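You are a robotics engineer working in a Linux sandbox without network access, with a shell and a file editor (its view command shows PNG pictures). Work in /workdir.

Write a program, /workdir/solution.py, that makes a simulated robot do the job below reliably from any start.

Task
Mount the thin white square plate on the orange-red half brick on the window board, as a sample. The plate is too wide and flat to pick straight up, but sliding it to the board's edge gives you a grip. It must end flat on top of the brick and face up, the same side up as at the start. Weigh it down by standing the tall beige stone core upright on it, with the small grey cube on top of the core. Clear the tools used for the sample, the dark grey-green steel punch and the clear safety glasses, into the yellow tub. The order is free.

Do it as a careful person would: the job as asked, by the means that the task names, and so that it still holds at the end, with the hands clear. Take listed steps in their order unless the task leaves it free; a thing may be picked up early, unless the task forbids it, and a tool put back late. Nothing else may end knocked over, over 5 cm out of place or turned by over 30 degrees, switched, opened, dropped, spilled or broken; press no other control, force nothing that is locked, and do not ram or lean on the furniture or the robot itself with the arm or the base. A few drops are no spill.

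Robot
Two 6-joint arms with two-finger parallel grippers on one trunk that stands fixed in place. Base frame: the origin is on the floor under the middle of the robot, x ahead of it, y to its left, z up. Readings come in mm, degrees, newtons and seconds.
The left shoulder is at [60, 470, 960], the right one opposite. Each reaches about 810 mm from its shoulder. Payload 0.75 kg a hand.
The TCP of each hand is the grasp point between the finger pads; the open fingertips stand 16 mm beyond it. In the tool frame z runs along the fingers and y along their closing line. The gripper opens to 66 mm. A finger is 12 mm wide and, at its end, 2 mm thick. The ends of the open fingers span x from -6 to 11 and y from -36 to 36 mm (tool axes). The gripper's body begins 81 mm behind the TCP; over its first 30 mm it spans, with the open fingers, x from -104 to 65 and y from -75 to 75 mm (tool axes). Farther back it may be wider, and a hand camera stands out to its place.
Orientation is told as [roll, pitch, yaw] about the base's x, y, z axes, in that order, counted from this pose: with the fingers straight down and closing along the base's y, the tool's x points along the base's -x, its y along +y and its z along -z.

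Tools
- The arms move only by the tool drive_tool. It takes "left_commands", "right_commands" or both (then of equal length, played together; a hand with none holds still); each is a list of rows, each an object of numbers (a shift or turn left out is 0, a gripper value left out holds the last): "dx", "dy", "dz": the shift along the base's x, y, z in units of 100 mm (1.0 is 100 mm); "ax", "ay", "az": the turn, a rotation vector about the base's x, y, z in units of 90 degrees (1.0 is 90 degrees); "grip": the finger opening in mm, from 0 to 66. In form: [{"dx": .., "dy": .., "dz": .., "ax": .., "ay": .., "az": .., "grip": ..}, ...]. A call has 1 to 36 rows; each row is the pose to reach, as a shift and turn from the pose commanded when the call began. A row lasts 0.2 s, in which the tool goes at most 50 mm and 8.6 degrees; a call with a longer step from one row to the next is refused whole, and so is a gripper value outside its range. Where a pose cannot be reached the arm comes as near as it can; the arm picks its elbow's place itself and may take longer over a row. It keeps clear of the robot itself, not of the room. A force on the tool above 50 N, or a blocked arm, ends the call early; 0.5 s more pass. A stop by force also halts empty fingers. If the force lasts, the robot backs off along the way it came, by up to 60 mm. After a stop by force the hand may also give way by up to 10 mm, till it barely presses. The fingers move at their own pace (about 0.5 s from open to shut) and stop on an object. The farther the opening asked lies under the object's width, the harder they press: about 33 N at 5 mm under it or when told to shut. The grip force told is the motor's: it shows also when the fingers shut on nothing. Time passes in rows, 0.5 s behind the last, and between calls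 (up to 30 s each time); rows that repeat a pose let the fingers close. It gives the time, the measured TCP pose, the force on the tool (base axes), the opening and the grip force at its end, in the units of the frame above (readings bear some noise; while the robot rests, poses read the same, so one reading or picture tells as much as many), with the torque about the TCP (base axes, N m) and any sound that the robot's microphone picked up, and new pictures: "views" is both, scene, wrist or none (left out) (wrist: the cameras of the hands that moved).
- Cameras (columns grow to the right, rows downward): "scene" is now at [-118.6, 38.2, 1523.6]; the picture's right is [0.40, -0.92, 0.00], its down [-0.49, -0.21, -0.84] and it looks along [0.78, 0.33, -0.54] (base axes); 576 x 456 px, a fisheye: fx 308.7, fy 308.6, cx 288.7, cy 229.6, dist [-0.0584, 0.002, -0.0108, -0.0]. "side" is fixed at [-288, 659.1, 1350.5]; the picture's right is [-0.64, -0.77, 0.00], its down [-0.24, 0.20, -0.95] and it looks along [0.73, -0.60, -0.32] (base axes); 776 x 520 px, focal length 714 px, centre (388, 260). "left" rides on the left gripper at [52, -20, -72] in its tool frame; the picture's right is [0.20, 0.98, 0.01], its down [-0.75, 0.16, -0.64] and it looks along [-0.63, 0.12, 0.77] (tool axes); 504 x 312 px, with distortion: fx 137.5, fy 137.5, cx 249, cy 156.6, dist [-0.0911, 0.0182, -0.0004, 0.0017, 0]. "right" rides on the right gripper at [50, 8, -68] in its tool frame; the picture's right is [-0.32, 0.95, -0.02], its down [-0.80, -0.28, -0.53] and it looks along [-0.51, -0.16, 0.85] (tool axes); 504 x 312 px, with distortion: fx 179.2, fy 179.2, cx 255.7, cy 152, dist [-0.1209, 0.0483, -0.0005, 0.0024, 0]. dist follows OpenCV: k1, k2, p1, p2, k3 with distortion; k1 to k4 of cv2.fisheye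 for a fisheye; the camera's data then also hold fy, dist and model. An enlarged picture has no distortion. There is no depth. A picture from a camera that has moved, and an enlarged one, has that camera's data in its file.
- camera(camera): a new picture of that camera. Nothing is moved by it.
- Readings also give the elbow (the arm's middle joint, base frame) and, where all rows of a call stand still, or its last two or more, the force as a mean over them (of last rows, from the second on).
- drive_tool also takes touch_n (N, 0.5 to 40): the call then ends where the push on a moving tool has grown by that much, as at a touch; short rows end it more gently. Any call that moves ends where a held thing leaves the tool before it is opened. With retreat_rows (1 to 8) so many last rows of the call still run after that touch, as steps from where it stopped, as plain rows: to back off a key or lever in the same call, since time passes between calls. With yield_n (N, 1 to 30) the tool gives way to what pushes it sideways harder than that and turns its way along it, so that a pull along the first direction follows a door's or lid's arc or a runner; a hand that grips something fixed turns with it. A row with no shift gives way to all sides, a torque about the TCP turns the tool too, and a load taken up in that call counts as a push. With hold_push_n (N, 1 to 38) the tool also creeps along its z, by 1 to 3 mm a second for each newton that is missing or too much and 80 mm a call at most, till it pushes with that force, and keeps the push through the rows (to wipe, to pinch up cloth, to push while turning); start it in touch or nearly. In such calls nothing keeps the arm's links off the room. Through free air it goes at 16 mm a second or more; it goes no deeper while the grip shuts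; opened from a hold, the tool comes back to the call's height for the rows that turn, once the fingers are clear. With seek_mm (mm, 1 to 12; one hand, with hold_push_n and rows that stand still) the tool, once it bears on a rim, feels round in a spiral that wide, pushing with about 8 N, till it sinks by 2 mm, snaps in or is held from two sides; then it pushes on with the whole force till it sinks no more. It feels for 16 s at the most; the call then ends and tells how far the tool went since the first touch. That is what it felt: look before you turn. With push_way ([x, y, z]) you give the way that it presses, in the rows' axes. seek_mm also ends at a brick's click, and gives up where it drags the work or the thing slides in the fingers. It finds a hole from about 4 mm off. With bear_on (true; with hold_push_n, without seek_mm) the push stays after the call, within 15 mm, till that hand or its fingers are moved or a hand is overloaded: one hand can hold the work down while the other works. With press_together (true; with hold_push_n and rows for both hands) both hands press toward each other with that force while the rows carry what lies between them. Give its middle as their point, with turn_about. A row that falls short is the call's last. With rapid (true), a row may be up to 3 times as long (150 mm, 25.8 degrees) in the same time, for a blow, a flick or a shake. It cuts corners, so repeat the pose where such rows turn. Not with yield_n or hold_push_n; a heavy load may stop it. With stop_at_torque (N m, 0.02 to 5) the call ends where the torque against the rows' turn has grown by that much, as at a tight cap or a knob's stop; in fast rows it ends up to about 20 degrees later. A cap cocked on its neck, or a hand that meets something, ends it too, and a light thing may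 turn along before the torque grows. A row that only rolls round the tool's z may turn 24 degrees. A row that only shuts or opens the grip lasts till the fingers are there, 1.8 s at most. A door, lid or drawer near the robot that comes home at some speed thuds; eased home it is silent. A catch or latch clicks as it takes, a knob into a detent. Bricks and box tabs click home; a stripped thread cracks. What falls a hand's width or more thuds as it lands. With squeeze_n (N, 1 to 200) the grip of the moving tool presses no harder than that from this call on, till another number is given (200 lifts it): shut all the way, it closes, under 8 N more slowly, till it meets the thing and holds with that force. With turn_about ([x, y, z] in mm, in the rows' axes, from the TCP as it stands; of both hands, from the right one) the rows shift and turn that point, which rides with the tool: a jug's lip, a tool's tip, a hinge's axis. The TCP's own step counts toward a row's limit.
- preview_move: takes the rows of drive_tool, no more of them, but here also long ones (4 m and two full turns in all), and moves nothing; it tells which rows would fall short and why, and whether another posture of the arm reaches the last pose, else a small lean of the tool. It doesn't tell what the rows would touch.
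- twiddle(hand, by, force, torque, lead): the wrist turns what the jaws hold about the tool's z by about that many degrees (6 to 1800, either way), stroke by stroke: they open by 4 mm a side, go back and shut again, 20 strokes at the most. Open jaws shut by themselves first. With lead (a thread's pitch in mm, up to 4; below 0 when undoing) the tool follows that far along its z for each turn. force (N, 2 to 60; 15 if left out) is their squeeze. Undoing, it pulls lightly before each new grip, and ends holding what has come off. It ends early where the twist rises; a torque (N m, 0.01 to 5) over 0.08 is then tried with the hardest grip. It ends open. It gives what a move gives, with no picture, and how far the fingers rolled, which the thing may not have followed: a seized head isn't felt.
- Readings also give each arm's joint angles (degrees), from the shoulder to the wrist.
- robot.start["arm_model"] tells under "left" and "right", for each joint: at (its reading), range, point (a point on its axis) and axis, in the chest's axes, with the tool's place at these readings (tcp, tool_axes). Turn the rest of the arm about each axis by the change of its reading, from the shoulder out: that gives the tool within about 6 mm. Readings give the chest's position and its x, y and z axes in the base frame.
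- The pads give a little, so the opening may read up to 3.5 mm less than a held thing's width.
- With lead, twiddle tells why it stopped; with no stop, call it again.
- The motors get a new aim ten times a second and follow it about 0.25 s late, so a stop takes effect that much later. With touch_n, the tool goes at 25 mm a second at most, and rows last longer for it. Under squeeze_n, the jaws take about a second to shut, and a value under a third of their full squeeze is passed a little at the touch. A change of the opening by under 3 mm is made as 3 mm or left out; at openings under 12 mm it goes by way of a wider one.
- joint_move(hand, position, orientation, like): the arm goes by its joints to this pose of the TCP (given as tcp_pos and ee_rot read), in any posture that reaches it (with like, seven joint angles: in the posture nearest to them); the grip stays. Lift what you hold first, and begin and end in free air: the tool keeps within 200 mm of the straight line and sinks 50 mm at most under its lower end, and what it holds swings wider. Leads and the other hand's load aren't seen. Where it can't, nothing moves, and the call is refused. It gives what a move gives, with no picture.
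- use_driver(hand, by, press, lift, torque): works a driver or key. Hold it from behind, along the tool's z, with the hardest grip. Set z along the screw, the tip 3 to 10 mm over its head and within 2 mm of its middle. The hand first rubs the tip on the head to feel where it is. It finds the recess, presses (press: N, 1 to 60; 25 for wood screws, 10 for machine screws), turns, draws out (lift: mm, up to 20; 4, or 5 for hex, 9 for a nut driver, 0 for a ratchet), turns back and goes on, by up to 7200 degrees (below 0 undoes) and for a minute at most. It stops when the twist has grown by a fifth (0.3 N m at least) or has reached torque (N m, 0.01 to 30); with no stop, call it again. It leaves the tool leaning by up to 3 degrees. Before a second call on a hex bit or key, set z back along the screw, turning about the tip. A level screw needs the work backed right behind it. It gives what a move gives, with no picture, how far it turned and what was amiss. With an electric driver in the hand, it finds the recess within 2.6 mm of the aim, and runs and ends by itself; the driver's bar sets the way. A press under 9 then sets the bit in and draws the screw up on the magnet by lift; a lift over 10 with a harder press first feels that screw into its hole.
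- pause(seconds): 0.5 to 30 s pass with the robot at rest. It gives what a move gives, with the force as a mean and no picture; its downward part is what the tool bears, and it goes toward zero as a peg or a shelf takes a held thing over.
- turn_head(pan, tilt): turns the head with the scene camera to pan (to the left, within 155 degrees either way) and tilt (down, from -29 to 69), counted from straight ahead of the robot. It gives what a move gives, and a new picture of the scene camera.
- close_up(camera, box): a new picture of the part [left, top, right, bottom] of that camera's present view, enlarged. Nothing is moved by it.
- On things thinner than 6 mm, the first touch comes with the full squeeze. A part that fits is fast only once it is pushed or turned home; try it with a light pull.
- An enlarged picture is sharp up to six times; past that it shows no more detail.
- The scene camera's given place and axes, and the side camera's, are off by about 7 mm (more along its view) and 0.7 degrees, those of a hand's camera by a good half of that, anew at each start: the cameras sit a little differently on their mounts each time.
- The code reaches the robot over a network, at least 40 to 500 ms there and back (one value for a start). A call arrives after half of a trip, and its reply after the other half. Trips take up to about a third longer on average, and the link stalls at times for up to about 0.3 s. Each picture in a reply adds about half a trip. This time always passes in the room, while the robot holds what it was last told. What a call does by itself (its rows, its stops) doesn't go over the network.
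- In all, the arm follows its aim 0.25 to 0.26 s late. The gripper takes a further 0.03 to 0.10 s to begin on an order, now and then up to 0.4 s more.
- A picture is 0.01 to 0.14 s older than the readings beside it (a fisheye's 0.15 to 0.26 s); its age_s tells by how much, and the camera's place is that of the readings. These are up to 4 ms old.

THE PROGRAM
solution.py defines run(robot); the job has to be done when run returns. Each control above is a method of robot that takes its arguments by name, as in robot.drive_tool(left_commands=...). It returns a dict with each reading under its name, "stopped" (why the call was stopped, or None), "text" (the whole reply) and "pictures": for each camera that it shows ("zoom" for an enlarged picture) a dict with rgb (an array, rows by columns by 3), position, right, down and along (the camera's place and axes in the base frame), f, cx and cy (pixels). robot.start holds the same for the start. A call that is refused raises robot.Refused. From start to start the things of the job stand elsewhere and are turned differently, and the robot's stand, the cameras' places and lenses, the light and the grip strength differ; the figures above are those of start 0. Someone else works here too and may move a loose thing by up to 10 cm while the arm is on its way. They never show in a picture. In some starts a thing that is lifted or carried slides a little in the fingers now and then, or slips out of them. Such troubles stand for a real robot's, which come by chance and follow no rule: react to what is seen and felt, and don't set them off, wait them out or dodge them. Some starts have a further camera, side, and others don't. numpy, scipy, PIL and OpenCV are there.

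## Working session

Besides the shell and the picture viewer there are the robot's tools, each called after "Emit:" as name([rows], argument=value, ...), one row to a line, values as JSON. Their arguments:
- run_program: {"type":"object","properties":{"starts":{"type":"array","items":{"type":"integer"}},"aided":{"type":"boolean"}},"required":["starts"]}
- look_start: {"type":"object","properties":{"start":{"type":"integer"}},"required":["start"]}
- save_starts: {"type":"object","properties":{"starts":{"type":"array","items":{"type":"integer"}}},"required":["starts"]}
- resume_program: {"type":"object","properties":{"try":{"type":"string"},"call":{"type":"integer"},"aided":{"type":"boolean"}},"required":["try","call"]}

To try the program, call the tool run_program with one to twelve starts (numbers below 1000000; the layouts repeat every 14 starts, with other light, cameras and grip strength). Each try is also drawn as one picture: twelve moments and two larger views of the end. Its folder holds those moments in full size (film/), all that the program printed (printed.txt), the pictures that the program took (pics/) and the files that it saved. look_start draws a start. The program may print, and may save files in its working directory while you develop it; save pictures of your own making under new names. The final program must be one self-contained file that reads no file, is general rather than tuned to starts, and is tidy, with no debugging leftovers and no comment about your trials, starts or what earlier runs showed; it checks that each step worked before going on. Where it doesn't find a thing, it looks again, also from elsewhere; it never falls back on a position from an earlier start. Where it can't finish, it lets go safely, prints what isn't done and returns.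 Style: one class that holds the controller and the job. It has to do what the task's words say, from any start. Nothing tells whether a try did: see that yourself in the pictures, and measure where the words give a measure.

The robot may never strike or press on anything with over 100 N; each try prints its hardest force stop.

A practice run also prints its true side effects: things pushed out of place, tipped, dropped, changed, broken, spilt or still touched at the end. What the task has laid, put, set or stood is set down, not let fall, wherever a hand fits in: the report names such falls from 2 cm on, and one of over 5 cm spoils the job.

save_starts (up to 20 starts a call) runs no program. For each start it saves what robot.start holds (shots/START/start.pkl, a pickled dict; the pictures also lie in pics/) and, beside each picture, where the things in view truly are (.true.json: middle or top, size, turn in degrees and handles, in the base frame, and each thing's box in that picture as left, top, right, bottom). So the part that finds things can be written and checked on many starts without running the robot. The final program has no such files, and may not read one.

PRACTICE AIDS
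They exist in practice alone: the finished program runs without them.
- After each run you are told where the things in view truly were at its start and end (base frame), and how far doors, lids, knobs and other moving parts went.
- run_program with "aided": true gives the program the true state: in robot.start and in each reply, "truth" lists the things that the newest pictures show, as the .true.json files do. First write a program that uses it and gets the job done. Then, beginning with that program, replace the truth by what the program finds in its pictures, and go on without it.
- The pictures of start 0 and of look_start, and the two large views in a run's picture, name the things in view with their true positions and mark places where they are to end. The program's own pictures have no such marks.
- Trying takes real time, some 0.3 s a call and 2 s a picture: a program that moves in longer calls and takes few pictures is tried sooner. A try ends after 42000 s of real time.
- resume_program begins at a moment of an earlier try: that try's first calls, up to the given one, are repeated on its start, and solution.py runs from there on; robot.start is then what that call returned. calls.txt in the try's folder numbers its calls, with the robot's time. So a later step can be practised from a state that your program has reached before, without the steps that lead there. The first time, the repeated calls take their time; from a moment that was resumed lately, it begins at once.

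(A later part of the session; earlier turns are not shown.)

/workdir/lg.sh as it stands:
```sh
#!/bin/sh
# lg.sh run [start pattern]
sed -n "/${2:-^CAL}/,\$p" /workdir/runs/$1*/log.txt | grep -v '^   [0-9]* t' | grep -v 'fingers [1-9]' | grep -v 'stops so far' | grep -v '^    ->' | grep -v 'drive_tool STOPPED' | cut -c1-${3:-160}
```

```bash
cd /workdir && cat src/p6_plan.py
```

```text
    # ---------------------------------------------------------------- choosing grips and places

    def effort(self, hand, poses, opening, touching, lift=0, back=0, least=1, load=None):
        """How awkward tool poses are, with the ways up and back from them; infinite if impossible."""
        start = self.joints_for(hand, poses)
        joints = [start] + [self.postures(hand, self.shift(z=lift * share) @ poses, start, load)
                            for share in (0.5, 1) if lift]
        joints = np.array(joints + [self.joints_for(hand, poses @ self.shift(z=-back * share))
                                    for share in (0.5, 1) if back])
        leeway, sweep = self.leeway(hand, joints).min(0), np.ptp(joints, axis=0).max(-1)
        room = np.where((leeway > 4 + least) & (sweep < (40 if load else 75)), 40.0, -40)
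        for stage in joints:
            free = room > least
            if free.any():
                room[free] = np.minimum(room[free], self.clearance(hand, stage[free], opening, touching))
        stretch = np.maximum(65 - start[:, 2], 0) / 15
        costs = 80 / np.maximum(room + 4, 1) + 30 / np.maximum(leeway, 1) + stretch ** 2
        costs += 2 * np.maximum(self.strain(hand, start, load) - 0.9 * MOST_STRAIN, 0)
        return np.where(room > least, costs, np.inf)

    def whims(self, count):
        """Extra costs that grow with the tries at a thing, so that a plan that fails is varied."""
        return np.random.default_rng(self.tries).random(count) * 3 * max(self.tries - 2, 0)

    @staticmethod
    def heading(vector):
        return np.degrees(np.arctan2(vector[..., Y], vector[..., X]))

    def grips(self, name, anywhere=False):
        """Tool poses for gripping a thing as it lies, and how little each is liked.

        A thing that is only to be slid may be gripped anywhere along its length, and askew.
        """
        pose = self.things[name]
        if name == "plate":
            return self.plate_grips(pose)
        spots, askews = {"punch": (12,), "glasses": (-45, 45)}.get(name, (0,)), (0,)
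        if name == "core" and abs(pose[Z, Z]) > 0.9:
            bearings, leans, tip_height = np.arange(0, 360, 10), np.arange(0, 81, 10), 98
        elif name == "cube":
            bearings = self.heading(pose[:, X]) + np.arange(0, 360, 90)
            leans, askews, tip_height = np.arange(-30, 61, 5), np.arange(-16, 17, 8), 11
        else:
            bearings = self.heading(pose[:, Z if name == "core" else X]) + np.array([0, 180])
            leans, tip_height = np.arange(-45, 46, 5), 2.5 if name == "punch" else 7
            if anywhere:
                end = max(SIZES[name]) / 2 - 8
                spots = np.linspace(-min(end, 60), end, 7)
                leans, askews = np.arange(-60, 61, 15), np.arange(-30, 31, 10)
        bearing, lean, spot, askew = self.combinations(bearings, leans, spots, askews)
        sine = np.sin(np.radians(lean))
        tips = self.shift(*pose[:3, 3]) @ self.turn(Z, bearings[0]) @ self.shift(spot)
        tips[:, Z, 3] += tip_height + 5 * np.abs(sine) - self.height_of(name, pose)
        tips = (tips @ self.turn(Z, bearing + askew - bearings[0])
                @ self.shift(0 if name in TOOLS else 14 * sine))
        grips = self.hand_pose(tips, 0, lean) @ self.shift(-PAD_X, 0, -FINGERTIP)
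        slanting = 6 if name in TOOLS and not anywhere else 25
        return grips, np.abs(np.abs(lean) - 30) / slanting + (askew / 7) ** 2

    def plate_grips(self, plate):
        """Grips on the plate's overhang. The lower finger passes under it, short of the board."""
        slant, pitch, spin = self.combinations(np.arange(-55, 56, 5), np.arange(2, 33, 3), (-90, 90))
        bearing = self.heading(self.board[:, X]) + slant
        askew = np.radians((bearing - self.heading(plate[:, X]) + 45) % 90 - 45)
        rim, slope = SIZES["plate"][X] / 2 / np.cos(askew), np.radians(slant)
        free = (self.on_board(plate)[X] + 5 + 5 * np.abs(np.sin(slope))) / np.cos(slope)
        depth = np.minimum(rim - free, 28)
        rise = FULL_OPENING / 2 - 7 - depth * np.sin(np.radians(pitch))
        rise = np.minimum(rise, 6 + 70 * np.sin(np.radians(pitch)))
        underside = self.shift(*plate[:2, 3], self.board[Z, 3])
        grips = (underside @ self.turn(Z, bearing) @ self.shift(depth - rim) @ self.turn(Y, pitch)
                 @ self.shift(z=rise) @ self.turn(Y, 90) @ self.turn(Z, spin)
                 @ self.shift(-PAD_X, 0, -FINGERTIP))
        usable = depth > 14 + 6 * np.abs(askew)
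        return grips[usable], (pitch / 4 + (28 - depth) ** 2 / 25)[usable]

    def in_hand(self, name, grip, pose):
        """A thing's pose in the tool's frame once the fingers have closed on it."""
        if name == "plate":
            bearing, pitch = self.heading(grip[:, Z]), -np.degrees(np.arcsin(grip[Z, Z]))
            rim = self.shift(*pose[:3, 3]) @ self.turn(Z, bearing) @ self.shift(-46, 0, -4)
            pose = rim @ self.turn(Y, pitch) @ np.linalg.inv(rim) @ pose
        elif name != "core":
            askew = (self.heading(grip[:, Y]) - self.heading(pose[:, X]) + 45) % 90 - 45
            pivot = self.shift(*grip[:3, 3])
            pose = pivot @ self.turn(Z, askew) @ np.linalg.inv(pivot) @ pose
        in_hand = np.linalg.inv(grip) @ pose
        in_hand[Y, 3] = 0
        return in_hand

    def places(self, name, in_hand, target):
        """Tool poses for setting a held thing on or in a target, and how little each is liked."""
        if name == "plate" and target == "brick":
            return self.places_on_brick(in_hand)
        if name == "plate":
            return self.last_grip[None], np.zeros(1)
        if target == "tub":
            poses, costs = self.places_in_tub(name)
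            return poses @ np.linalg.inv(in_hand), costs
        spots, costs = self.free_spots(name) if target == "board" else (self.top_of(target)[None], np.zeros(1))
        if target == "plate":
            spots[0, :2, 3] = (spots[0] + self.things["brick"])[:2, 3] / 2
        rolls = {"core": (0, 180), "glasses": ROLLS["glasses"]}.get(name, (0,))
        spot, bearing, roll = self.combinations(range(len(spots)), np.arange(0, 360, 10), rolls)
        attitudes = self.turn(Z, bearing) @ self.turn(X, roll)
        poses = spots[spot] @ self.shift(z=self.height_of(name, attitudes)) @ attitudes
        return poses @ np.linalg.inv(in_hand), costs[spot]

    def free_spots(self, name):
        """A few roomy spots of the board that both hands get at, and how little each is liked."""
        x, y = self.combinations(np.arange(70, 170, 30), np.arange(240, 600, 30))
        spots = self.board @ self.shift(x, y)
        room = self.gap(spots, np.array([(0, 0, 5)]), self.obstacles(("board", name)), 160)
        room -= max(SIZES[name][:2]) / 2
        costs = np.hypot(x - RELAY_SPOT[X], y - RELAY_SPOT[Y]) / 50 + 200 / np.maximum(room, 5)
        best = np.argsort(costs + self.whims(len(costs)))[:3]
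        return spots[best], costs[best]

    def lowered(self, name, poses):
        """Poses over the tub's floor, each lowered till the thing nearly meets the tub or its content."""
        x, y, z = np.mgrid[-80:81:2, -80:81:2, 0:200:2]
        taken = (np.hypot(x, y) > SIZES["tub"][X] / 2) & (z < SIZES["tub"][Z])
        for other, pose, half in self.obstacles():
            if other in ("tub", *self.cleared):
                local = self.apply(np.linalg.inv(pose) @ self.tub_floor(), np.stack([x, y, z], -1))
                taken |= self.distance(other, half, local) < 3
        relief, rises = (taken * z).max(-1), 0
        for point in self.thing_points(name):
            at = poses[:, :3] @ np.r_[point, 1]
            rows, columns = np.clip(at[:, :2].T / 2 + 40.5, 0, 80).astype(int)
            rises = np.maximum(rises, relief[rows, columns] - at[:, Z])
        return self.shift(z=rises) @ poses

    def tub_floor(self):
        return self.shift(*self.things["tub"][:2, 3], self.board[Z, 3] + TUB_WALL)

    def across_tub(self, name, flip):
        """The pose on the tub's floor in which a tool lies lowest, rising along x."""
        ahead, slant = self.combinations(np.arange(-20, 31, 2), np.arange(30, 70, 2))
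        poses = self.lowered(name, self.shift(ahead) @ self.turn(Y, -slant) @ self.turn(Z, flip))
        return poses[poses[:, Z, 3].argmin()]

    def places_in_tub(self, name):
        """Poses in which a tool stands aslant in the tub, or nearly, and how little each is liked.

        The first tool goes across the middle, where it would slide anyway, and the second beside it.
        """
        if name not in self.tub_places:
            choices = np.arange(0, 360, 10), np.arange(48, 67, 3), np.arange(0, 40, 4), 0, 0
            for first in self.cleared.values():
                choices = (self.heading(first[:, X]) + np.array([0, 180]), np.arange(50, 91, 5),
                           (-10, 0, 10), np.r_[-45:-30:2, 0, 31:46:2], np.arange(0, 360, 90))
            bearing, slant, ahead, aside, roll, flip = self.combinations(*choices, (0, 180))
            poses = self.lowered(name, self.turn(Z, bearing) @ self.shift(ahead, aside)
                                 @ self.turn(Y, -slant) @ self.turn(X, roll) @ self.turn(Z, flip))
            poses = poses[np.argsort(poses[:, Z, 3])[:900]]
            self.tub_places[name] = poses[poses[:, Z, 3] < 115]
        poses = self.tub_places[name]
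        return self.tub_floor() @ poses, ((poses[:, Z, 3] - 50) / 12) ** 2

    def room_on_way_down(self, name, poses, touching, lift, least):
        """The room round a thing that is lowered to each pose; exact only above the least."""
        room, obstacles = np.full(len(poses), 40.0), self.obstacles(touching)
        for height in np.arange(0, lift + 1, 20):
            free = room > least
            gaps = self.gap(self.shift(z=height) @ poses[free], self.thing_points(name), obstacles)
            room[free] = np.minimum(room[free], gaps)
        return room

    def places_on_brick(self, in_hand):
        """Poses that lay the plate's far rim on the brick while the lower finger stays beside it."""
        brick, top = self.things["brick"], self.top_of("brick")

        def outside(frames, points):
            local = self.apply(np.linalg.inv(brick) @ frames, points)
            return (np.abs(local[..., :2]) - np.array(SIZES["brick"][:2]) / 2).max(-1)

        bearing, pitch = self.combinations(np.arange(-120, 121, 6), np.arange(0, 19, 3))
        shorts = np.arange(0, 40, 2)[:, None]
        poses = self.turn(Z, bearing) @ self.turn(Y, 90 + pitch) @ self.turn(Z, 90 * np.sign(in_hand[Y, Z]))
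        middles = (top @ self.turn(Z, bearing) @ self.shift(-shorts))[..., :3, 3]
        poses = self.shift(*np.moveaxis(middles - (poses @ in_hand)[:, :3, 3], -1, 0)) @ poses
        tips = [(PAD_X + x, 0, FINGERTIP) for x in (-6, 0, 6)]
        margin = -outside(poses @ in_hand, [(0, 0, 0)])[..., 0]
        rank = np.cumsum(outside(poses, tips).min(-1) > 6, 0)
        usable = np.isin(rank, (1, 4, 7)) & (margin > 10)
        poses, costs = poses[usable], (pitch / 4 + shorts / 8 + 60 / np.maximum(margin, 1))[usable]
        low = -np.array(SIZES["plate"]) / 2
        underside = self.surface_points(self.corners(low, low * (-1, -1, 1)), 6)[::2]
        heights = self.apply(poses @ in_hand, underside)[..., Z]
        lowest = np.where(outside(poses @ in_hand, underside) < 0, heights, np.inf).min(1)
        poses[:, Z, 3] += top[Z, 3] - lowest
        gets_free = heights.max(1) - lowest < FULL_OPENING / 2 - 9
        return poses[gets_free], costs[gets_free]

    @staticmethod
    def lift_for(target):
        """How far above its place a thing is brought before it is lowered."""
        return SIZES["tub"][Z] + 15 if target == "tub" else 30

    def best_place(self, hand, name, in_hand, target, near, least=1):
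        """The least cost among tool poses for setting a thing down, and that pose.

        Once the hand is there, with no room to spare asked for, staying near counts for more.
        """
        poses, costs = self.places(name, in_hand, target)
        if not len(poses):
            return np.inf, None
        below = {"tub": (), "plate": ("plate", "brick")}.get(target, (target,))
        touching, lift = ("board", name, *below), self.lift_for(target)
        costs = costs + self.effort(hand, poses, GRIPS[name][0], touching, lift,
                                    0 if target == "tub" else 60, least)
        poses, costs = poses[np.isfinite(costs)], costs[np.isfinite(costs)]
        if not len(poses):
            return np.inf, None
        room = self.room_on_way_down(name, poses @ in_hand, touching, lift, least)
        costs += np.where(room > least, 40 / np.maximum(room + 4, 1), np.inf)
        way = self.joints_for(hand, self.shift(z=lift) @ poses) - near
        costs += np.sqrt(np.linalg.norm(way * JOINT_LEVERS, axis=1)) / 8
        if self.strain(hand, near, name) > MOST_STRAIN:
            costs[way[:, 1] < -1] = np.inf
        return costs.min(), poses[costs.argmin()]

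    def ranked(self, name, grips, lift):
        """The cost, hand and tool pose of the grips that are in reach, the best first."""
        poses, liking = grips
        options = []
        for hand in self.hands if len(poses) else ():
            costs = liking + self.whims(len(poses))
            costs += self.effort(hand, poses, GRIPS[name][0], ("board", name), lift, 60, load=name)
            options += [(costs[i], hand, poses[i]) for i in np.argsort(costs)[:120]]
        return sorted((option for option in options if option[0] < np.inf), key=lambda option: option[0])

    def best_grip(self, name, pose, grips, target):
        """The cost, hand and tool pose of the grip that best serves to pick and place a thing."""
        placing, best = [], (np.inf, None, None)
        for cost, hand, grip in self.ranked(name, grips, 40):
            if cost + 0.7 * min(placing, default=0) < best[0]:
                more = self.best_place(hand, name, self.in_hand(name, grip, pose), target,
                                       self.joints_for(hand, grip))[0]
                placing += [more] if np.isfinite(more) else []
                best = (cost + more, hand, grip) if cost + more < best[0] else best
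        return best

    def best_slide(self, name):
        """The hand, grip and shift that slide a thing to where there is more room round it."""
        x, y = self.combinations(np.arange(45, 166, 20), np.arange(200, 660, 20))
        obstacles, best = self.obstacles(("board", "table", name)), (np.inf,)
        for cost, hand, grip in self.ranked(name, self.grips(name, anywhere=True), 0)[:48:3]:
            pose = grip @ self.in_hand(name, grip, self.things[name])
            shifts = (self.board @ self.shift(x, y) - pose)[:, :2, 3]
            stages = [self.shift(*share.T) for share in np.linspace(0, shifts, 13)]
            room = np.array([self.gap(stage @ pose, self.thing_points(name), obstacles, 80)
                             for stage in stages])
            efforts = [self.effort(hand, stage @ grip, GRIPS[name][0], ("board", name), 0, 60)
                       for stage in stages[3::3]]
            costs = cost + np.max(efforts, 0) + 600 / np.maximum(room[-1], 1) + self.whims(len(x))
            costs += (np.hypot(*shifts.T) + np.hypot(x - RELAY_SPOT[X], y - RELAY_SPOT[Y])) / 30
            costs += 2 * np.maximum(-room[0], 0)
            costs[room.min(0) < np.minimum(room[0], 6) - 2] = np.inf
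            if costs.min() < best[0]:
                best = costs.min(), hand, grip, shifts[costs.argmin()]
        if np.isinf(best[0]):
            raise self.Setback(f"no hand gets at the {name}")
        return best[1:]

    def way_to_edge(self):
        """Two shifts of the plate, past the other things, to where its overhang is easy to grip."""
        plate = self.things["plate"]
        start = self.on_board(plate)[:2]

        def moved(spots):
            return self.shift(*((spots - start) @ self.board[:2, :2].T).T) @ plate

        xs, ys = np.arange(0, BOARD_DEPTH, 3), np.arange(0, WORK_SPAN[1], 3)
        gaps = self.gap(moved(np.transpose(self.combinations(xs, ys))), self.thing_points("plate")[::3],
                        self.obstacles(("board", "table", "plate"))).reshape(len(xs), len(ys))

        def toil(begin, end):
            cells = np.clip(np.linspace(begin, end, 40) / 3 + 0.5, 0, np.array(gaps.shape) - 1).astype(int)
            crowding = 400 / np.maximum(gaps[cells[..., X], cells[..., Y]], 1) ** 2
            return np.linalg.norm(end - begin, axis=-1) * (1 + crowding.mean(0)) / 40

        vias, options = np.transpose(self.combinations(xs[9::4], ys[60::4])), []
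        for end in np.transpose(self.combinations((13, 19), np.arange(210, 701, 25))):
            toils = toil(start, vias) + toil(vias, end)
            grips, costs = self.plate_grips(moved(end + (2, 0)))
            if toils.min() < 250 and len(grips):
                costs = [costs + self.effort(hand, grips, FULL_OPENING, ("board", "plate"), 40, 60)
                         for hand in self.hands]
                toils += 80 / end[X]
                options.append((np.min(costs) + toils.min(), toils.min(), vias[toils.argmin()], end))
        best = np.inf, None
        for cost, toils, via, end in sorted(options, key=lambda option: option[0])[:12]:
            if cost + 20 < best[0]:
                there = moved(end + (2, 0))
                cost = toils + self.best_grip("plate", there, self.plate_grips(there), "brick")[0]
                best = (cost, [via, end]) if cost < best[0] else best
        if best[1] is None:
            raise self.Setback("the plate has no clear way to the edge")
        return (np.array(best[1]) - start) @ self.board[:2, :2].T

    def way_to_middle(self):
        """The shift that brings the plate as near to the brick's middle as the other things allow."""
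        plate = self.things["plate"]
        shifts = np.linspace(0, self.things["brick"] - plate, 12)[:, :2, 3]
        room = self.gap(self.shift(*shifts.T) @ plate, self.thing_points("plate"),
                        self.obstacles(("board", "brick", "plate")))
        return shifts[int(np.cumprod(room >= min(room[0], 8)).sum()) - 1]

    def best_press(self, way, bias):
        """The hand, tool pose and shifts that drag the plate along as much of a way as can be."""
        bearing, lean = self.combinations(np.arange(0, 360, 15), (-20, 0, 12, 24, 36, 48))
        tips = self.top_of("plate") @ self.shift(*bias, 4.5 * np.abs(np.sin(np.radians(lean))))
        presses = self.hand_pose(tips, bearing, lean) @ self.shift(-PAD_X, 0, -FINGERTIP)
        corners = np.vstack([(0, 0), way])
        shifts = np.vstack([np.linspace(a, b, 6) for a, b in zip(corners, corners[1:])])
        poses, options = self.shift(*shifts.T)[:, None] @ presses, []
        for hand in self.hands:
            efforts = np.array([self.effort(hand, stage, DRAG_OPENING, ("board", "plate", "brick"), 40)
                                for stage in poses])
            efforts[1:][np.abs(np.diff(self.joints_for(hand, poses), axis=0)).max(2) > 40] = np.inf
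            costs = np.abs(lean) / 24 + np.maximum.accumulate(efforts) + self.whims(len(lean))
            options += [(costs[i].min() + 15 * (len(shifts) - i), hand, presses[costs[i].argmin()],
                         shifts[:i + 1]) for i in range(1, len(shifts))]
        cost, *plan = min(options, key=lambda option: option[0])
        if np.isinf(cost):
            raise self.Setback("no hand gets at the plate")
        return plan
```

```bash
cd /workdir && cat src/p7_job.py; cat src/dev_log.py full.py
```

```text
    # ---------------------------------------------------------------- the job

    def approach(self, hand, name, pose, hover):
        """Goes near a thing and looks at it again. Gives the tool pose for where it really is."""
        planned = self.things[name]
        self.travel(hand, hover)
        views = [self.board_view(), self.hand_view(hand)]
        if self.look_again(name, views):
            raise self.Setback("something has been moved")
        _, self.things[name] = self.confirm(name, planned, self.evidence_near(name, planned, views))
        pose = self.things[name] @ np.linalg.inv(planned) @ pose
        touching = "board", name, SUPPORTS.get(name)
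        if self.clearance(hand, self.joints_for(hand, pose[None]), None, touching)[0] < -4:
            raise self.Setback(f"there is no room for the hand at the {name}")
        return pose

    def take_hold(self, name, hand, grip):
        """Closes the fingers on a thing, and gives the tool pose at which they did."""
        opening, least_width, force = GRIPS[name]
        self.set_fingers(hand, opening)
        grip = self.approach(hand, name, grip, grip @ self.shift(z=-60))
        try:
            self.close_in(hand, grip @ self.shift(z=-np.array([48, 34, 12, 0])))
            self.check_still_there(hand, name)
            self.last_grip = self.tool(hand)
            self.set_fingers(hand, 0, squeeze_n=force)
            if self.opening(hand) < least_width:
                raise self.Setback(f"the fingers missed the {name}")
        except self.Setback:
            self.back_out(hand, name)
            raise
        return grip

    def back_out(self, hand, name):
        self.set_fingers(hand, GRIPS[name][0])
        self.glide(hand, self.tool_pose(hand, self.goal(hand)) @ self.shift(z=-60))

    def pick(self, name, hand, grip):
        grip = self.take_hold(name, hand, grip)
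        self.held[hand] = name, self.in_hand(name, self.tool(hand), self.things.pop(name))
        self.glide(hand, self.shift(z=40) @ grip)

    def slide(self, name):
        """Draws a thing along the board, out of a place where it can't be gripped for lifting."""
        hand, grip, shift = self.best_slide(name)
        grip = self.take_hold(name, hand, grip)
        try:
            self.glide(hand, self.shift(*shift, 2) @ grip)
            self.things[name] = self.tool(hand) @ self.in_hand(name, grip, self.things[name])
        finally:
            self.back_out(hand, name)

    def put(self, hand, target):
        """Brings the held thing over its place, looks at both, sets it down and lets go."""
        name, above = self.held[hand][0], self.shift(z=self.lift_for(target))
        for looks in range(6):
            cost, pose = self.best_place(hand, *self.held[hand], target, self.goal(hand), least=-2)
            if np.isinf(cost) or looks == 5:
                raise self.Setback(f"the {name} can't be set down as it is held")
            if looks and self.miss(hand, above @ pose) < 16:
                break
            self.travel(hand, above @ pose)
            views = [self.board_view(), self.hand_view(hand)]
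            self.refit_load(hand, views)
            self.look_again(target, views)
        if target == "tub":
            self.glide(hand, self.shift(z=-10) @ above @ pose)
            self.feel(hand, pose, 40 if self.cleared else 15, 40)
        else:
            self.feel(hand, pose)
        self.check_still_there(hand, target)
        if target == "brick":
            self.check_lower_finger(hand)
        self.let_go(hand, target)

    def check_still_there(self, hand, name):
        """Takes a last look at a thing before the fingers open or close."""
        if name in self.things:
            space = self.things[name][:3, 3] + self.corners((-130, -130, -50), (130, 130, 50))
            if self.has_moved(name, [self.scene_view(space), self.hand_view(hand)]):
                raise self.Setback(f"someone has moved the {name}")

    def check_lower_finger(self, hand):
        """Opens the fingers a little. If that lifts the hand, the lower one is over the brick."""
        tool = self.tool(hand)
        self.set_fingers(hand, 26)
        if self.tool(hand)[Z, 3] > tool[Z, 3] + 3:
            self.set_fingers(hand, 0)
            self.things["brick"] = self.shift(*-7 * tool[:2, Z]) @ self.things["brick"]
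            raise self.Setback("the lower finger bears on the brick")

    def let_go(self, hand, target):
        """Opens the fingers and draws them away."""
        name, in_hand = self.held[hand]
        pose = self.resting_pose(name, self.tool(hand) @ in_hand, target)
        aim = self.tool_pose(hand, self.goal(hand))
        self.set_fingers(hand, GRIPS[name][0])
        del self.held[hand]
        if target == "tub":
            self.cleared[name] = pose
            self.glide(hand, self.shift(z=self.lift_for(target)) @ aim, 16)
        else:
            self.things[name] = pose
            self.glide(hand, aim @ self.shift(z=-60))

    def resting_pose(self, name, pose, target):
        """Where a thing that is let go comes to rest; in the tub, counted from the tub's floor."""
        attitude = self.turn(Z, self.heading(pose[:, X]))
        if target == "tub" and self.cleared:
            return np.linalg.inv(self.tub_floor()) @ pose
        if target == "tub":
            flip = 180 * (pose[Z, X] < 0)
            return attitude @ self.turn(Z, flip) @ self.across_tub(name, flip)
        floor = self.board if target == "board" else self.top_of(target)
        return self.shift(*pose[:2, 3], floor[Z, 3] + SIZES[name][Z] / 2) @ attitude

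    def drag_plate(self, way, bias):
        """Slides the plate by the shifts of a way, pressing on it a little off its middle."""
        hand, press, shifts = self.best_press(way, bias)
        self.set_fingers(hand, DRAG_OPENING)
        press = self.approach(hand, "plate", press, self.shift(z=40) @ press)
        try:
            self.feel(hand, press)
            self.check_still_there(hand, "plate")
            stops = self.shift(*shifts.T, (self.tool(hand) - press)[Z, 3]) @ press
            path = np.vstack([self.line(a, b) for a, b in zip(stops, stops[1:])])
            path = self.shift(z=-self.overtravel(hand, path, DRAG_FORCE)) @ path
            self.glide(hand, path[0])
            self.follow(hand, self.joints_for(hand, path), 10)
        finally:
            self.glide(hand, self.shift(z=45) @ self.tool_pose(hand, self.goal(hand)))

    def is_done(self, name):
        if name in TOOLS:
            return name in self.cleared
        support = SUPPORTS[name]
        if not {name, support} <= set(self.things) or (support in SUPPORTS and not self.is_done(support)):
            return False
        x, y, z = (self.things[name] - self.top_of(support))[:3, 3]
        return abs(z - SIZES[name][Z] / 2) < 3 and np.hypot(x, y) < min(SIZES[support][:2]) / 2

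    def advance(self, name):
        """Takes the next step toward having a thing where it belongs."""
        target = SUPPORTS.get(name, "tub")
        for needed in {name, target} - set(self.things):
            raise self.Setback(f"no sign of the {needed}")
        if name == "core" and self.nudges < 3 and np.linalg.norm(self.way_to_middle()) > 8:
            self.nudges += 1
            return self.drag_plate([self.way_to_middle()], self.way_to_middle() / 2)
        self.tub_places.clear()
        pose, grips = self.things[name], self.grips(name)
        _, hand, grip = self.best_grip(name, pose, grips, target)
        if hand is None and name == "plate":
            return self.drag_plate(self.way_to_edge(), 8 * self.board[:2, X])
        if hand is None:
            target = "board"
            _, hand, grip = self.best_grip(name, pose, grips, target)
        if hand is None:
            return self.slide(name)
        self.pick(name, hand, grip)
        return self.put(hand, target)

    def still_holds(self, hand):
        """Tells whether a hand has its load yet. A tool lost near the tub may have fallen in."""
        if hand not in self.held:
            return False
        name, in_hand = self.held[hand]
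        self.attempt(self.set_fingers, hand, 0)
        if self.opening(hand) >= GRIPS[name][1]:
            return True
        del self.held[hand]
        pose = self.tool(hand) @ in_hand
        if name in TOOLS and np.linalg.norm((pose - self.tub_floor())[:2, 3]) < SIZES["tub"][X]:
            pose[:3, 3] = self.tub_floor()[:3, 3] + (0, 0, self.height_of(name, pose))
            self.dropped[name] = self.resting_pose(name, pose, "tub")
        return False

    def recover(self, hand):
        """Empties a hand after a setback: its load goes to its place, the board, or straight down."""
        name = self.held[hand][0]
        for target in [SUPPORTS.get(name, "tub")] * 2 + ["board"] * 2:
            if self.still_holds(hand):
                self.attempt(self.put, hand, target)
        if self.still_holds(hand):
            self.attempt(self.feel, hand, self.tool(hand), 0, self.on_board(self.tool(hand))[Z])
            self.attempt(self.let_go, hand, "board")

    def attempt(self, action, *arguments):
        """Tells whether an action went through."""
        try:
            action(*arguments)
        except (self.Setback, self.robot.Refused) as setback:
            print(f"Setback: {setback}")
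            return False
        return True

    def work(self):
        """Surveys the board and takes a step, till all is done or has failed too often."""
        tried, failed = [], []
        for _ in range(40):
            if not self.attempt(self.survey):
                continue
            ready = [name for name in ORDER if not self.is_done(name) and tried.count(name) < MOST_TRIES
                     and (SUPPORTS.get(name) not in SUPPORTS or self.is_done(SUPPORTS[name]))]
            if not ready:
                break
            name = min(ready, key=lambda name: failed.count(name) // 2)
            self.tries = tried.count(name)
            tried.append(name)
            failed = [] if self.attempt(self.advance, name) else failed + [name]
            for hand in list(self.held):
                self.recover(hand)

    def run(self):
        if any(self.attempt(self.calibrate) for _ in range(3)):
            self.work()
        for hand in SIDES:
            self.attempt(self.rest, hand)
        undone = [name for name in ORDER if not self.is_done(name)]
        print(f"Not in place: {', '.join(undone)}." if undone else "The job is done.")


def run(robot):
    Job(robot).run()

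# ======== dev only
import pickle, time, traceback
np.set_printoptions(precision=1, suppress=True, linewidth=170)
_L = open("log.txt", "w")
def log(*a): _L.write(" ".join(map(str, a)) + "\n"); _L.flush()
TRUTH = {}; JOB = [None]
class Spy:
    def __init__(s, robot): s.r = robot; s.start = robot.start; s.Refused = robot.Refused; s.n = 0; s.note(robot.start)
    def note(s, r):
        for t in r.get('truth') or []:
            n = t['name'].split()[-1]; old = TRUTH.get(n); TRUTH[n] = t
            if old and n != 'casement' and 'centre' in t and np.linalg.norm(np.subtract(t['centre'], old['centre'])) > 2 and n not in [h[0] for h in JOB[0].held.values()]:
                log('  ~ truth', s.n, n, 'moved', np.subtract(t['centre'], old['centre']).round(), 'tilt', t.get('tilt'))
    def __getattr__(s, k):
        f = getattr(s.r, k)
        def g(**kw):
            r = f(**kw); s.n += 1; s.note(r)

            extra = [l for l in r['text'].split('\n') if l and not l.startswith(('left_', 'right_', 't:', 'chest', 'head pan')) and 'joints allow' not in l and 'stops so far' not in l]
            if k in ('drive_tool',) and extra: log('  #', s.n, ' | '.join(extra)[:300])
            return r
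        return g
_follow = Job.follow
def follow(self, hand, path, pace):
    q0 = self.joints(hand)
    _follow(self, hand, path, pace)
    q = self.joints(hand); T = self.tool_pose(hand, path[-1]); d, r = self.difference(T, self.tool(hand))
    log(f"   {self.robot.n} t{self.reading['t']:.0f} {hand[0]}{'' if pace > 20 else '*'} to", (np.linalg.inv(self.board) @ T)[:3, 3], 'err', d, 'rot %.1f' % np.linalg.norm(r), 'q', q.round().astype(int), 'F', np.round(self.reading[hand + '_contact_force']).astype(int), 'w', self.opening(hand))
Job.follow = follow
STATE = ('mounts', 'mount_errors', 'joint_errors', 'base_errors', 'hands', 'cleared', 'aims', 'lags', 'trim', 'goals', 'slack', 'last_grip', 'nudges', 'dropped', 'tries', 'tub_places', 'board', 'board_colours', 'things', 'held')
def state(j):
    d = {k: getattr(j, k) for k in STATE}; d['head_picture'] = j.head_picture; d['reading'] = {k: v for k, v in j.reading.items() if k != 'pictures'}; return d
def slim(v): return {k: x for k, x in v.items() if k != 'edges'}
def tb(): log(''.join(l for l in traceback.format_exc().splitlines(True) if not l.strip().startswith(('~', '^'))))
NPIC = [0]
def draw(j, v, things, col=(0, 255, 0), out=None):
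    if out is None: out = v['rgb'][:, :, ::-1].copy(); out[~v['seen']] = out[~v['seen']] * 0.7
    for n, p in things.items():
        for u in j.project(v, j.outline(n, p, v)[0]): cv2.circle(out, (int(u[0] * 8), int(u[1] * 8)), 5, col, -1, cv2.LINE_AA, 3)
    return out
def snap(j, tag, views, things):
    ims = [draw(j, v, things) for v in views]; h = max(i.shape[0] for i in ims)
    cv2.imwrite(f'd{j.robot.n:03d}_{tag}.jpg', np.hstack([np.pad(i, ((0, h - i.shape[0]), (0, 0), (0, 0))) for i in ims]))
def dump(j, tag, *more): pickle.dump(({k: v for k, v in state(j).items() if k != 'head_picture'}, dict(TRUTH)) + more, open(f'd{j.robot.n:03d}_{tag}.pkl', 'wb'))
def where(j, n, p):
    t = TRUTH.get(n); s = f"{n[:3]}{j.on_board(p).round().astype(int)}"
    return s + (f"e{(p[:3, 3] - t['centre']).round().astype(int)}" if t else '')
def wrap(name, before=None, after=None):
    f = getattr(Job, name)
    def g(self, *a, **k):
        try: before and before(self, *a)
        except Exception: tb()
        try: r = f(self, *a, **k)
        except Job.Setback as e:
            if not hasattr(e, 'seen'): e.seen = 1; log('!! SETBACK in', name, e)
            raise
        try: after and after(self, r, *a)
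        except Exception: tb()
        return r
    setattr(Job, name, g)
LAST = {}
wrap('scene_view', after=lambda j, r, *a: LAST.update(scene=r))
wrap('locate', after=lambda j, r, n, *a: LAST.update({n: r[0]}))
wrap('survey', after=lambda j, r: (log(f"SURVEY {j.robot.n} cpu{time.process_time():.0f}", *[where(j, n, p) + '%.2f' % LAST[n] for n, p in j.things.items()]), snap(j, 'survey', [LAST['scene']], j.things), dump(j, 'survey', [slim(LAST['scene'])])))
def scs(j, n, p, views): return ' '.join('%s:%.2f' % (e[0]['camera'][0], j.confirm(n, p, [e])[0]) for e in j.evidence_near(n, p, views))
def _lb(j, n, views):
    dump(j, 're_' + n, [slim(v) for v in views])
    if n in j.things: log(' look', where(j, n, j.things[n]), scs(j, n, j.things[n], views))
def _la(j, r, n, views):
    snap(j, 're_' + n, views, j.things)
    if n in j.things: log('    ->', where(j, n, j.things[n]))
wrap('look_again', _lb, _la)
def _b(j, h, views): LAST['ih'] = j.held[h][1]; dump(j, 'held', [slim(v) for v in views])
def _a(j, r, h, views):
    n, ih = j.held[h]; p = j.tool(h) @ ih; log(' refit', where(j, n, p), 'moved', *j.difference(LAST['ih'], ih), scs(j, n, p, views), 'tilt', TRUTH.get(n, {}).get('tilt')); snap(j, 'held', views, {n: p})
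wrap('refit_load', _b, _a)
def desc(j, p): return 'b%.0f l%.0f' % (j.heading(p[:3, 2]), np.degrees(np.arccos(np.clip(-p[2, 2], -1, 1))))
wrap('best_slide', after=lambda j, r, n: log('SLIDE', n, r[2]))
wrap('take_hold', before=lambda j, n, h, g: log('PICK', n, h, desc(j, g)))
wrap('put', before=lambda j, h, *a: log('PUT', j.held[h][0], *a))
wrap('drag_plate', before=lambda j, way, *a: log('DRAG', np.ravel(way)))
wrap('set_fingers', after=lambda j, r, h, o, **k: log(f"   {j.robot.n} fingers {o} -> {j.opening(h)} force {j.reading[h + '_grip_force']}"))
wrap('calibrate', after=lambda j, r: (log('CAL', j.robot.n, j.board[:3, 3], j.hands, j.joint_errors), pickle.dump(state(j), open('state.pkl', 'wb'))))
def resumed(robot, path):
    st = pickle.load(open(path, 'rb'))
    if isinstance(st, tuple): st = {**pickle.load(open(path.rsplit('/', 1)[0] + '/state.pkl', 'rb')), **st[0]}
    j = Job.__new__(Job); j.tries = 0; j.dropped = {}; j.__dict__.update(st); j.robot = Spy(robot); j.edge_models = {n: j.edge_model(n) for n in SIZES}; JOB[0] = j
    j.reading = j.robot.pause(seconds=0.5)
    return j
wrap('feel', before=lambda j, h, p, *a: log(' FEEL', desc(j, p), j.on_board(p)), after=lambda j, r, h, p, *a: log('  felt at', (j.tool(h) - p)[:3, 3]))
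wrap('advance', before=lambda j, n: log('ADVANCE', n, 'cpu%.0f' % time.process_time()))
def _hb(j, n, views, *a):
    if not a: dump(j, 'last_' + n, [slim(v) for v in views]); snap(j, 'last_' + n, views, {n: j.things[n]}); log(' last', n, scs(j, n, j.things[n], views))
wrap('has_moved', _hb, after=lambda j, r, n, *a: r and log('  HAS MOVED', where(j, n, j.things[n])))
def run(robot):
    try:
        JOB[0] = j = Job(Spy(robot)); j.run()
    except Exception: tb(); raise
    log('END', j.robot.n, j.reading['t'], time.process_time())
```

```bash
cd /workdir && ./lg.sh 022_start27 '^CAL' 190 | head -170
```

```text
CAL 53 [ 348.9 -288.   868.9] ['left', 'right'] {'left': array([-1.1, -0.1, -0. ,  2.8, -0.1, -1.5]), 'right': array([-0.6,  0.1, -0.3,  2.4, -1.4, -1.3])}
SURVEY 56 cpu54 tub[133 681  65]e[ 2  1 -1]0.53 bri[ 72 232  31]e[ 4  1 -1]0.68 pla[170 358   4]e[ 1  3 -1]0.64 cor[229 248  72]e[ 5  2 -1]0.58 pun[121 487  10]e[ 2  2 -1]0.50 gla[ 58 446  1
ADVANCE punch cpu54
PICK punch left b91 l20
 look pun[121 487  10]e[ 2  2 -1] s:0.49 l:0.40
 last punch s:0.42 l:0.33
   69 fingers 0 -> 23.4 force 28.3
PUT punch tub
 refit pun[142 686 227]e[2 2 2] moved [ 3.8 -0.  -2.7] [ 0.   1.6 -0. ] s:0.38 l:0.33 tilt 54
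 look tub[133 681  65]e[ 2  1 -1] s:0.51 l:0.41
 FEEL b30 l26 [142.2 684.9  92.3]
  felt at [ 1.6 -0.6 -3.8]
 last tub s:0.47 l:0.36
SURVEY 100 cpu88 tub[136 682  65]e[ 1  1 -1]0.55 bri[ 72 232  31]e[ 4  1 -1]0.69 pla[170 358   4]e[ 1  3 -1]0.64 cor[229 248  72]e[ 5  2 -1]0.58 gla[ 58 446  19]e[ 2  2 -1]0.49 cub[184 505  
ADVANCE glasses cpu88
PICK glasses left b-88 l20
 look gla[ 58 446  19]e[ 2  2 -1] s:0.48 l:0.42
 last glasses s:0.44 l:0.43
   114 fingers 0 -> 36.2 force 13.2
PUT glasses tub
 refit gla[149 649 238]e[ 0  1 -1] moved [-2.1  0.  -1.1] [ 0.  -0.9 -0. ] s:0.33 l:0.28 tilt 85
 look tub[136 682  65]e[ 1  1 -1] s:0.54 l:0.40
 FEEL b30 l66 [151.  650.2 145. ]
  felt at [ 0.3 -1.1 -8.8]
 last tub s:0.37 l:0.41
  ~ truth 148 tub moved [ 2. -6.  0.] tilt 0
  ~ truth 148 punch moved [ 2. -4.  0.] tilt 48
SURVEY 155 cpu127 tub[139 676  65]e[ 2  1 -1]0.55 bri[ 72 232  31]e[ 4  1 -1]0.68 pla[172 356   4]e[ 4  1 -1]0.63 cor[229 248  72]e[ 5  2 -1]0.58 cub[184 505  20]e[ 2  1 -1]0.51
ADVANCE plate cpu127
DRAG [ -13.9    2.4 -155.8   11.3]
 look pla[172 356   4]e[ 4  1 -1] s:0.46 l:0.53
 FEEL b1 l20 [171.9 356.8  24.7]
  felt at [ 0.9 -0.8 -0.1]
 last plate s:0.41 l:0.50
  ~ truth 172 plate moved [-154.   13.    0.] tilt 0
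SURVEY 179 cpu174 tub[139 676  65]e[ 2  1 -1]0.55 bri[ 72 232  31]e[ 4  1 -1]0.68 pla[ 21 384   4]e[ 4  1 -1]0.64 cor[229 248  72]e[ 5  2 -1]0.58 cub[185 505  20]e[ 2  1 -1]0.52
ADVANCE plate cpu174
PICK plate left b-3 l70
 look pla[ 21 384   4]e[ 4  1 -1] s:0.62 l:0.61
 last plate s:0.48 l:0.66
  ~ truth 194 plate moved [ 7. -1.  9.] tilt 8
   194 fingers 0 -> 11.0 force 28.2
PUT plate brick
 refit pla[ 45 240  99]e[ 5  1 -2] moved [-0.8 -0.   0.5] [ 0.  -0.5  0. ] s:0.58 l:0.25 tilt 2
 look bri[ 72 232  31]e[ 4  1 -1] s:0.38 l:0.50
 FEEL b-12 l87 [ -1.3 253.8  72.2]
  felt at [-0.3 -0.4 -0.6]
 last brick s:0.40 l:0.44
SURVEY 218 cpu226 tub[139 676  65]e[ 2  1 -1]0.55 bri[ 71 232  31]e[ 3  2 -1]0.42 pla[ 44 240  66]e[ 4  2 -1]0.65 cor[229 248  72]e[ 5  2 -1]0.58 cub[185 505  20]e[ 2  1 -1]0.52
ADVANCE core cpu226
DRAG [28.  -5.1]
 look pla[ 44 240  66]e[ 4  2 -1] s:0.64 r:0.57
 FEEL b45 l12 [ 56.6 235.8  88.1]
  felt at [1.4 1.5 0.3]
 last plate s:0.53 r:0.43
  ~ truth 235 plate moved [24. -5.  0.] tilt 0
  ~ truth 235 brick moved [24. -4.  0.] tilt 0
SURVEY 259 cpu268 tub[139 676  65]e[ 2  1 -1]0.55 bri[ 95 227  31]e[ 2  1 -1]0.35 pla[ 69 234  66]e[ 4  1 -1]0.66 cor[229 248  72]e[ 5  2 -1]0.56 cub[185 505  20]e[ 2  1 -1]0.52
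ADVANCE core cpu268
DRAG [26.1 -4.1]
 look pla[ 69 234  66]e[ 4  1 -1] s:0.65 r:0.57
 FEEL b45 l12 [ 81.5 229.5  88.1]
  felt at [1.2 0.6 0.2]
 last plate s:0.53 r:0.43
  ~ truth 277 plate moved [26. -3.  0.] tilt 0
  ~ truth 277 brick moved [26. -3.  0.] tilt 0
SURVEY 302 cpu311 tub[139 676  65]e[ 2  1 -1]0.55 bri[122 224  31]e[ 3  2 -1]0.33 pla[ 96 230  66]e[ 4  2 -1]0.70 cor[228 248  72]e[ 4  2 -1]0.53 cub[185 505  20]e[ 2  1 -1]0.52
ADVANCE core cpu311
DRAG [26.4 -3.5]
 look pla[ 96 230  66]e[ 4  2 -1] s:0.65 r:0.59
 FEEL b30 l24 [105.5 225.5  88.5]
  felt at [2.1 1.3 0.7]
 last plate s:0.50 r:0.47
  ~ truth 320 plate moved [22. -3.  0.] tilt 0
  ~ truth 320 brick moved [22. -2.  0.] tilt 0
  ~ truth 321 brick moved [-1. -2.  0.] tilt 0
SURVEY 345 cpu352 tub[139 676  65]e[ 2  1 -1]0.55 bri[145 220  31]e[ 3  3 -1]0.34 pla[120 226  66]e[ 4  2 -1]0.75 cor[229 248  72]e[ 5  2 -1]0.50 cub[185 505  20]e[ 2  1 -1]0.52
ADVANCE core cpu352
PICK core right b20 l50
 look cor[229 248  72]e[ 5  2 -1] s:0.37 r:0.58
 last core s:0.37 r:0.57
   360 fingers 0 -> 54.4 force 27.3
PUT core plate
!! SETBACK in put the core can't be set down as it is held
   362 fingers 0 -> 54.4 force 28.1
PUT core plate
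!! SETBACK in put the core can't be set down as it is held
   363 fingers 0 -> 54.4 force 27.6
PUT core plate
!! SETBACK in put the core can't be set down as it is held
   364 fingers 0 -> 54.4 force 27.7
PUT core board
  ~ truth 365 plate moved [-8. -1.  0.] tilt 0
  ~ truth 365 brick moved [-7.  0.  0.] tilt 0
 refit cor[ 70 390  93]e[6 3 1] moved [-0.8 -0.   0. ] [0.  0.3 0. ] s:0.36 r:0.49 tilt 1
 FEEL b30 l50 [ 69.8 389.9 113.6]
  felt at [0.9 1.6 0.7]
SURVEY 385 cpu389 tub[139 676  65]e[ 2  1 -1]0.55 bri[139 219  31]e[ 4  2 -1]0.41 pla[113 225  66]e[ 4  1 -1]0.67 cor[ 65 390  72]e[ 0  1 -1]0.61 cub[185 505  20]e[ 2  1 -1]0.52
ADVANCE core cpu389
PICK core left b-20 l70
 look cor[ 65 390  72]e[ 0  1 -1] s:0.53 l:0.59
 last core s:0.39 l:0.53
   399 fingers 0 -> 54.4 force 28.2
PUT core plate
 refit cor[126 221 169]e[ 4  1 -3] moved [2.9 0.  0.1] [ 0.  -0.1 -0. ] s:0.37 l:0.42 tilt 0
 look pla[113 225  66]e[ 4  1 -1] s:0.57 l:0.35
 FEEL b-27 l70 [126.9 221.3 184.6]
  felt at [ 0.5 -0.4 -2.4]
 last plate s:0.46 l:0.35
SURVEY 423 cpu425 tub[139 676  65]e[ 2  1 -1]0.56 bri[139 219  31]e[ 4  2 -1]0.40 pla[114 225  66]e[ 4  3 -1]0.54 cor[125 223 144]e[ 1  2 -1]0.56 cub[185 505  20]e[ 2  1 -1]0.52
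ADVANCE cube cpu425
PICK cube left b26 l50
 look cub[185 505  20]e[ 2  1 -1] s:0.35 l:0.53
 last cube s:0.35 l:0.62
   437 fingers 0 -> 39.4 force 24.9
PUT cube core
 refit cub[123 224 267]e[5 0 0] moved [ 1.3  0.  -1.6] [-0.  -5.5 -0. ] s:0.35 l:0.50 tilt 3
 look cor[125 223 144]e[ 1  2 -1] s:0.55 l:0.34
!! SETBACK in put the cube can't be set down as it is held
   445 fingers 0 -> 39.4 force 25.0
PUT cube core
!! SETBACK in put the cube can't be set down as it is held
   446 fingers 0 -> 39.4 force 25.0
PUT cube core
!! SETBACK in put the cube can't be set down as it is held
   447 fingers 0 -> 39.4 force 25.3
PUT cube board
 refit cub[ 99 392  48]e[6 3 0] moved [ 0.8 -0.   1.6] [ 0.  -1.3 -0. ] s:0.35 l:0.58 tilt 1
 FEEL b36 l43 [102.9 391.8  28.4]
  felt at [2.2 0.4 0.7]
SURVEY 467 cpu463 tub[139 676  65]e[ 2  1 -1]0.55 bri[139 219  31]e[ 4  2 -1]0.40 pla[114 225  66]e[ 4  3 -1]0.54 cor[125 223 144]e[ 1  2 -1]0.56 cub[100 389  20]e[ 3  1 -1]0.48
ADVANCE cube cpu463
PICK cube right b36 l45
 look cub[100 389  20]e[ 3  1 -1] s:0.34 r:0.50
 last cube s:0.35 r:0.67
   481 fingers 0 -> 39.4 force 25.5
PUT cube core
 refit cub[128 224 264]e[ 7  3 -2] moved [-1.3  0.   2.4] [0.  2.8 0. ] s:0.36 r:0.66 tilt 0
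 look cor[125 223 144]e[ 1  2 -1] s:0.54 r:0.36
 FEEL b20 l48 [123.2 222.9 244.5]
  felt at [-0.4 -0.7  0.6]
 last core s:0.50 r:0.40
SURVEY 506 cpu502 tub[139 676  65]e[ 2  1 -1]0.55 bri[139 219  31]e[ 4  2 -1]0.40 pla[114 225  66]e[ 4  3 -1]0.54 cor[125 223 144]e[ 2  2 -1]0.54 cub[119 223 236]e[ 3  2 -1]0.42
END 506 1413.1 502.457761061
```

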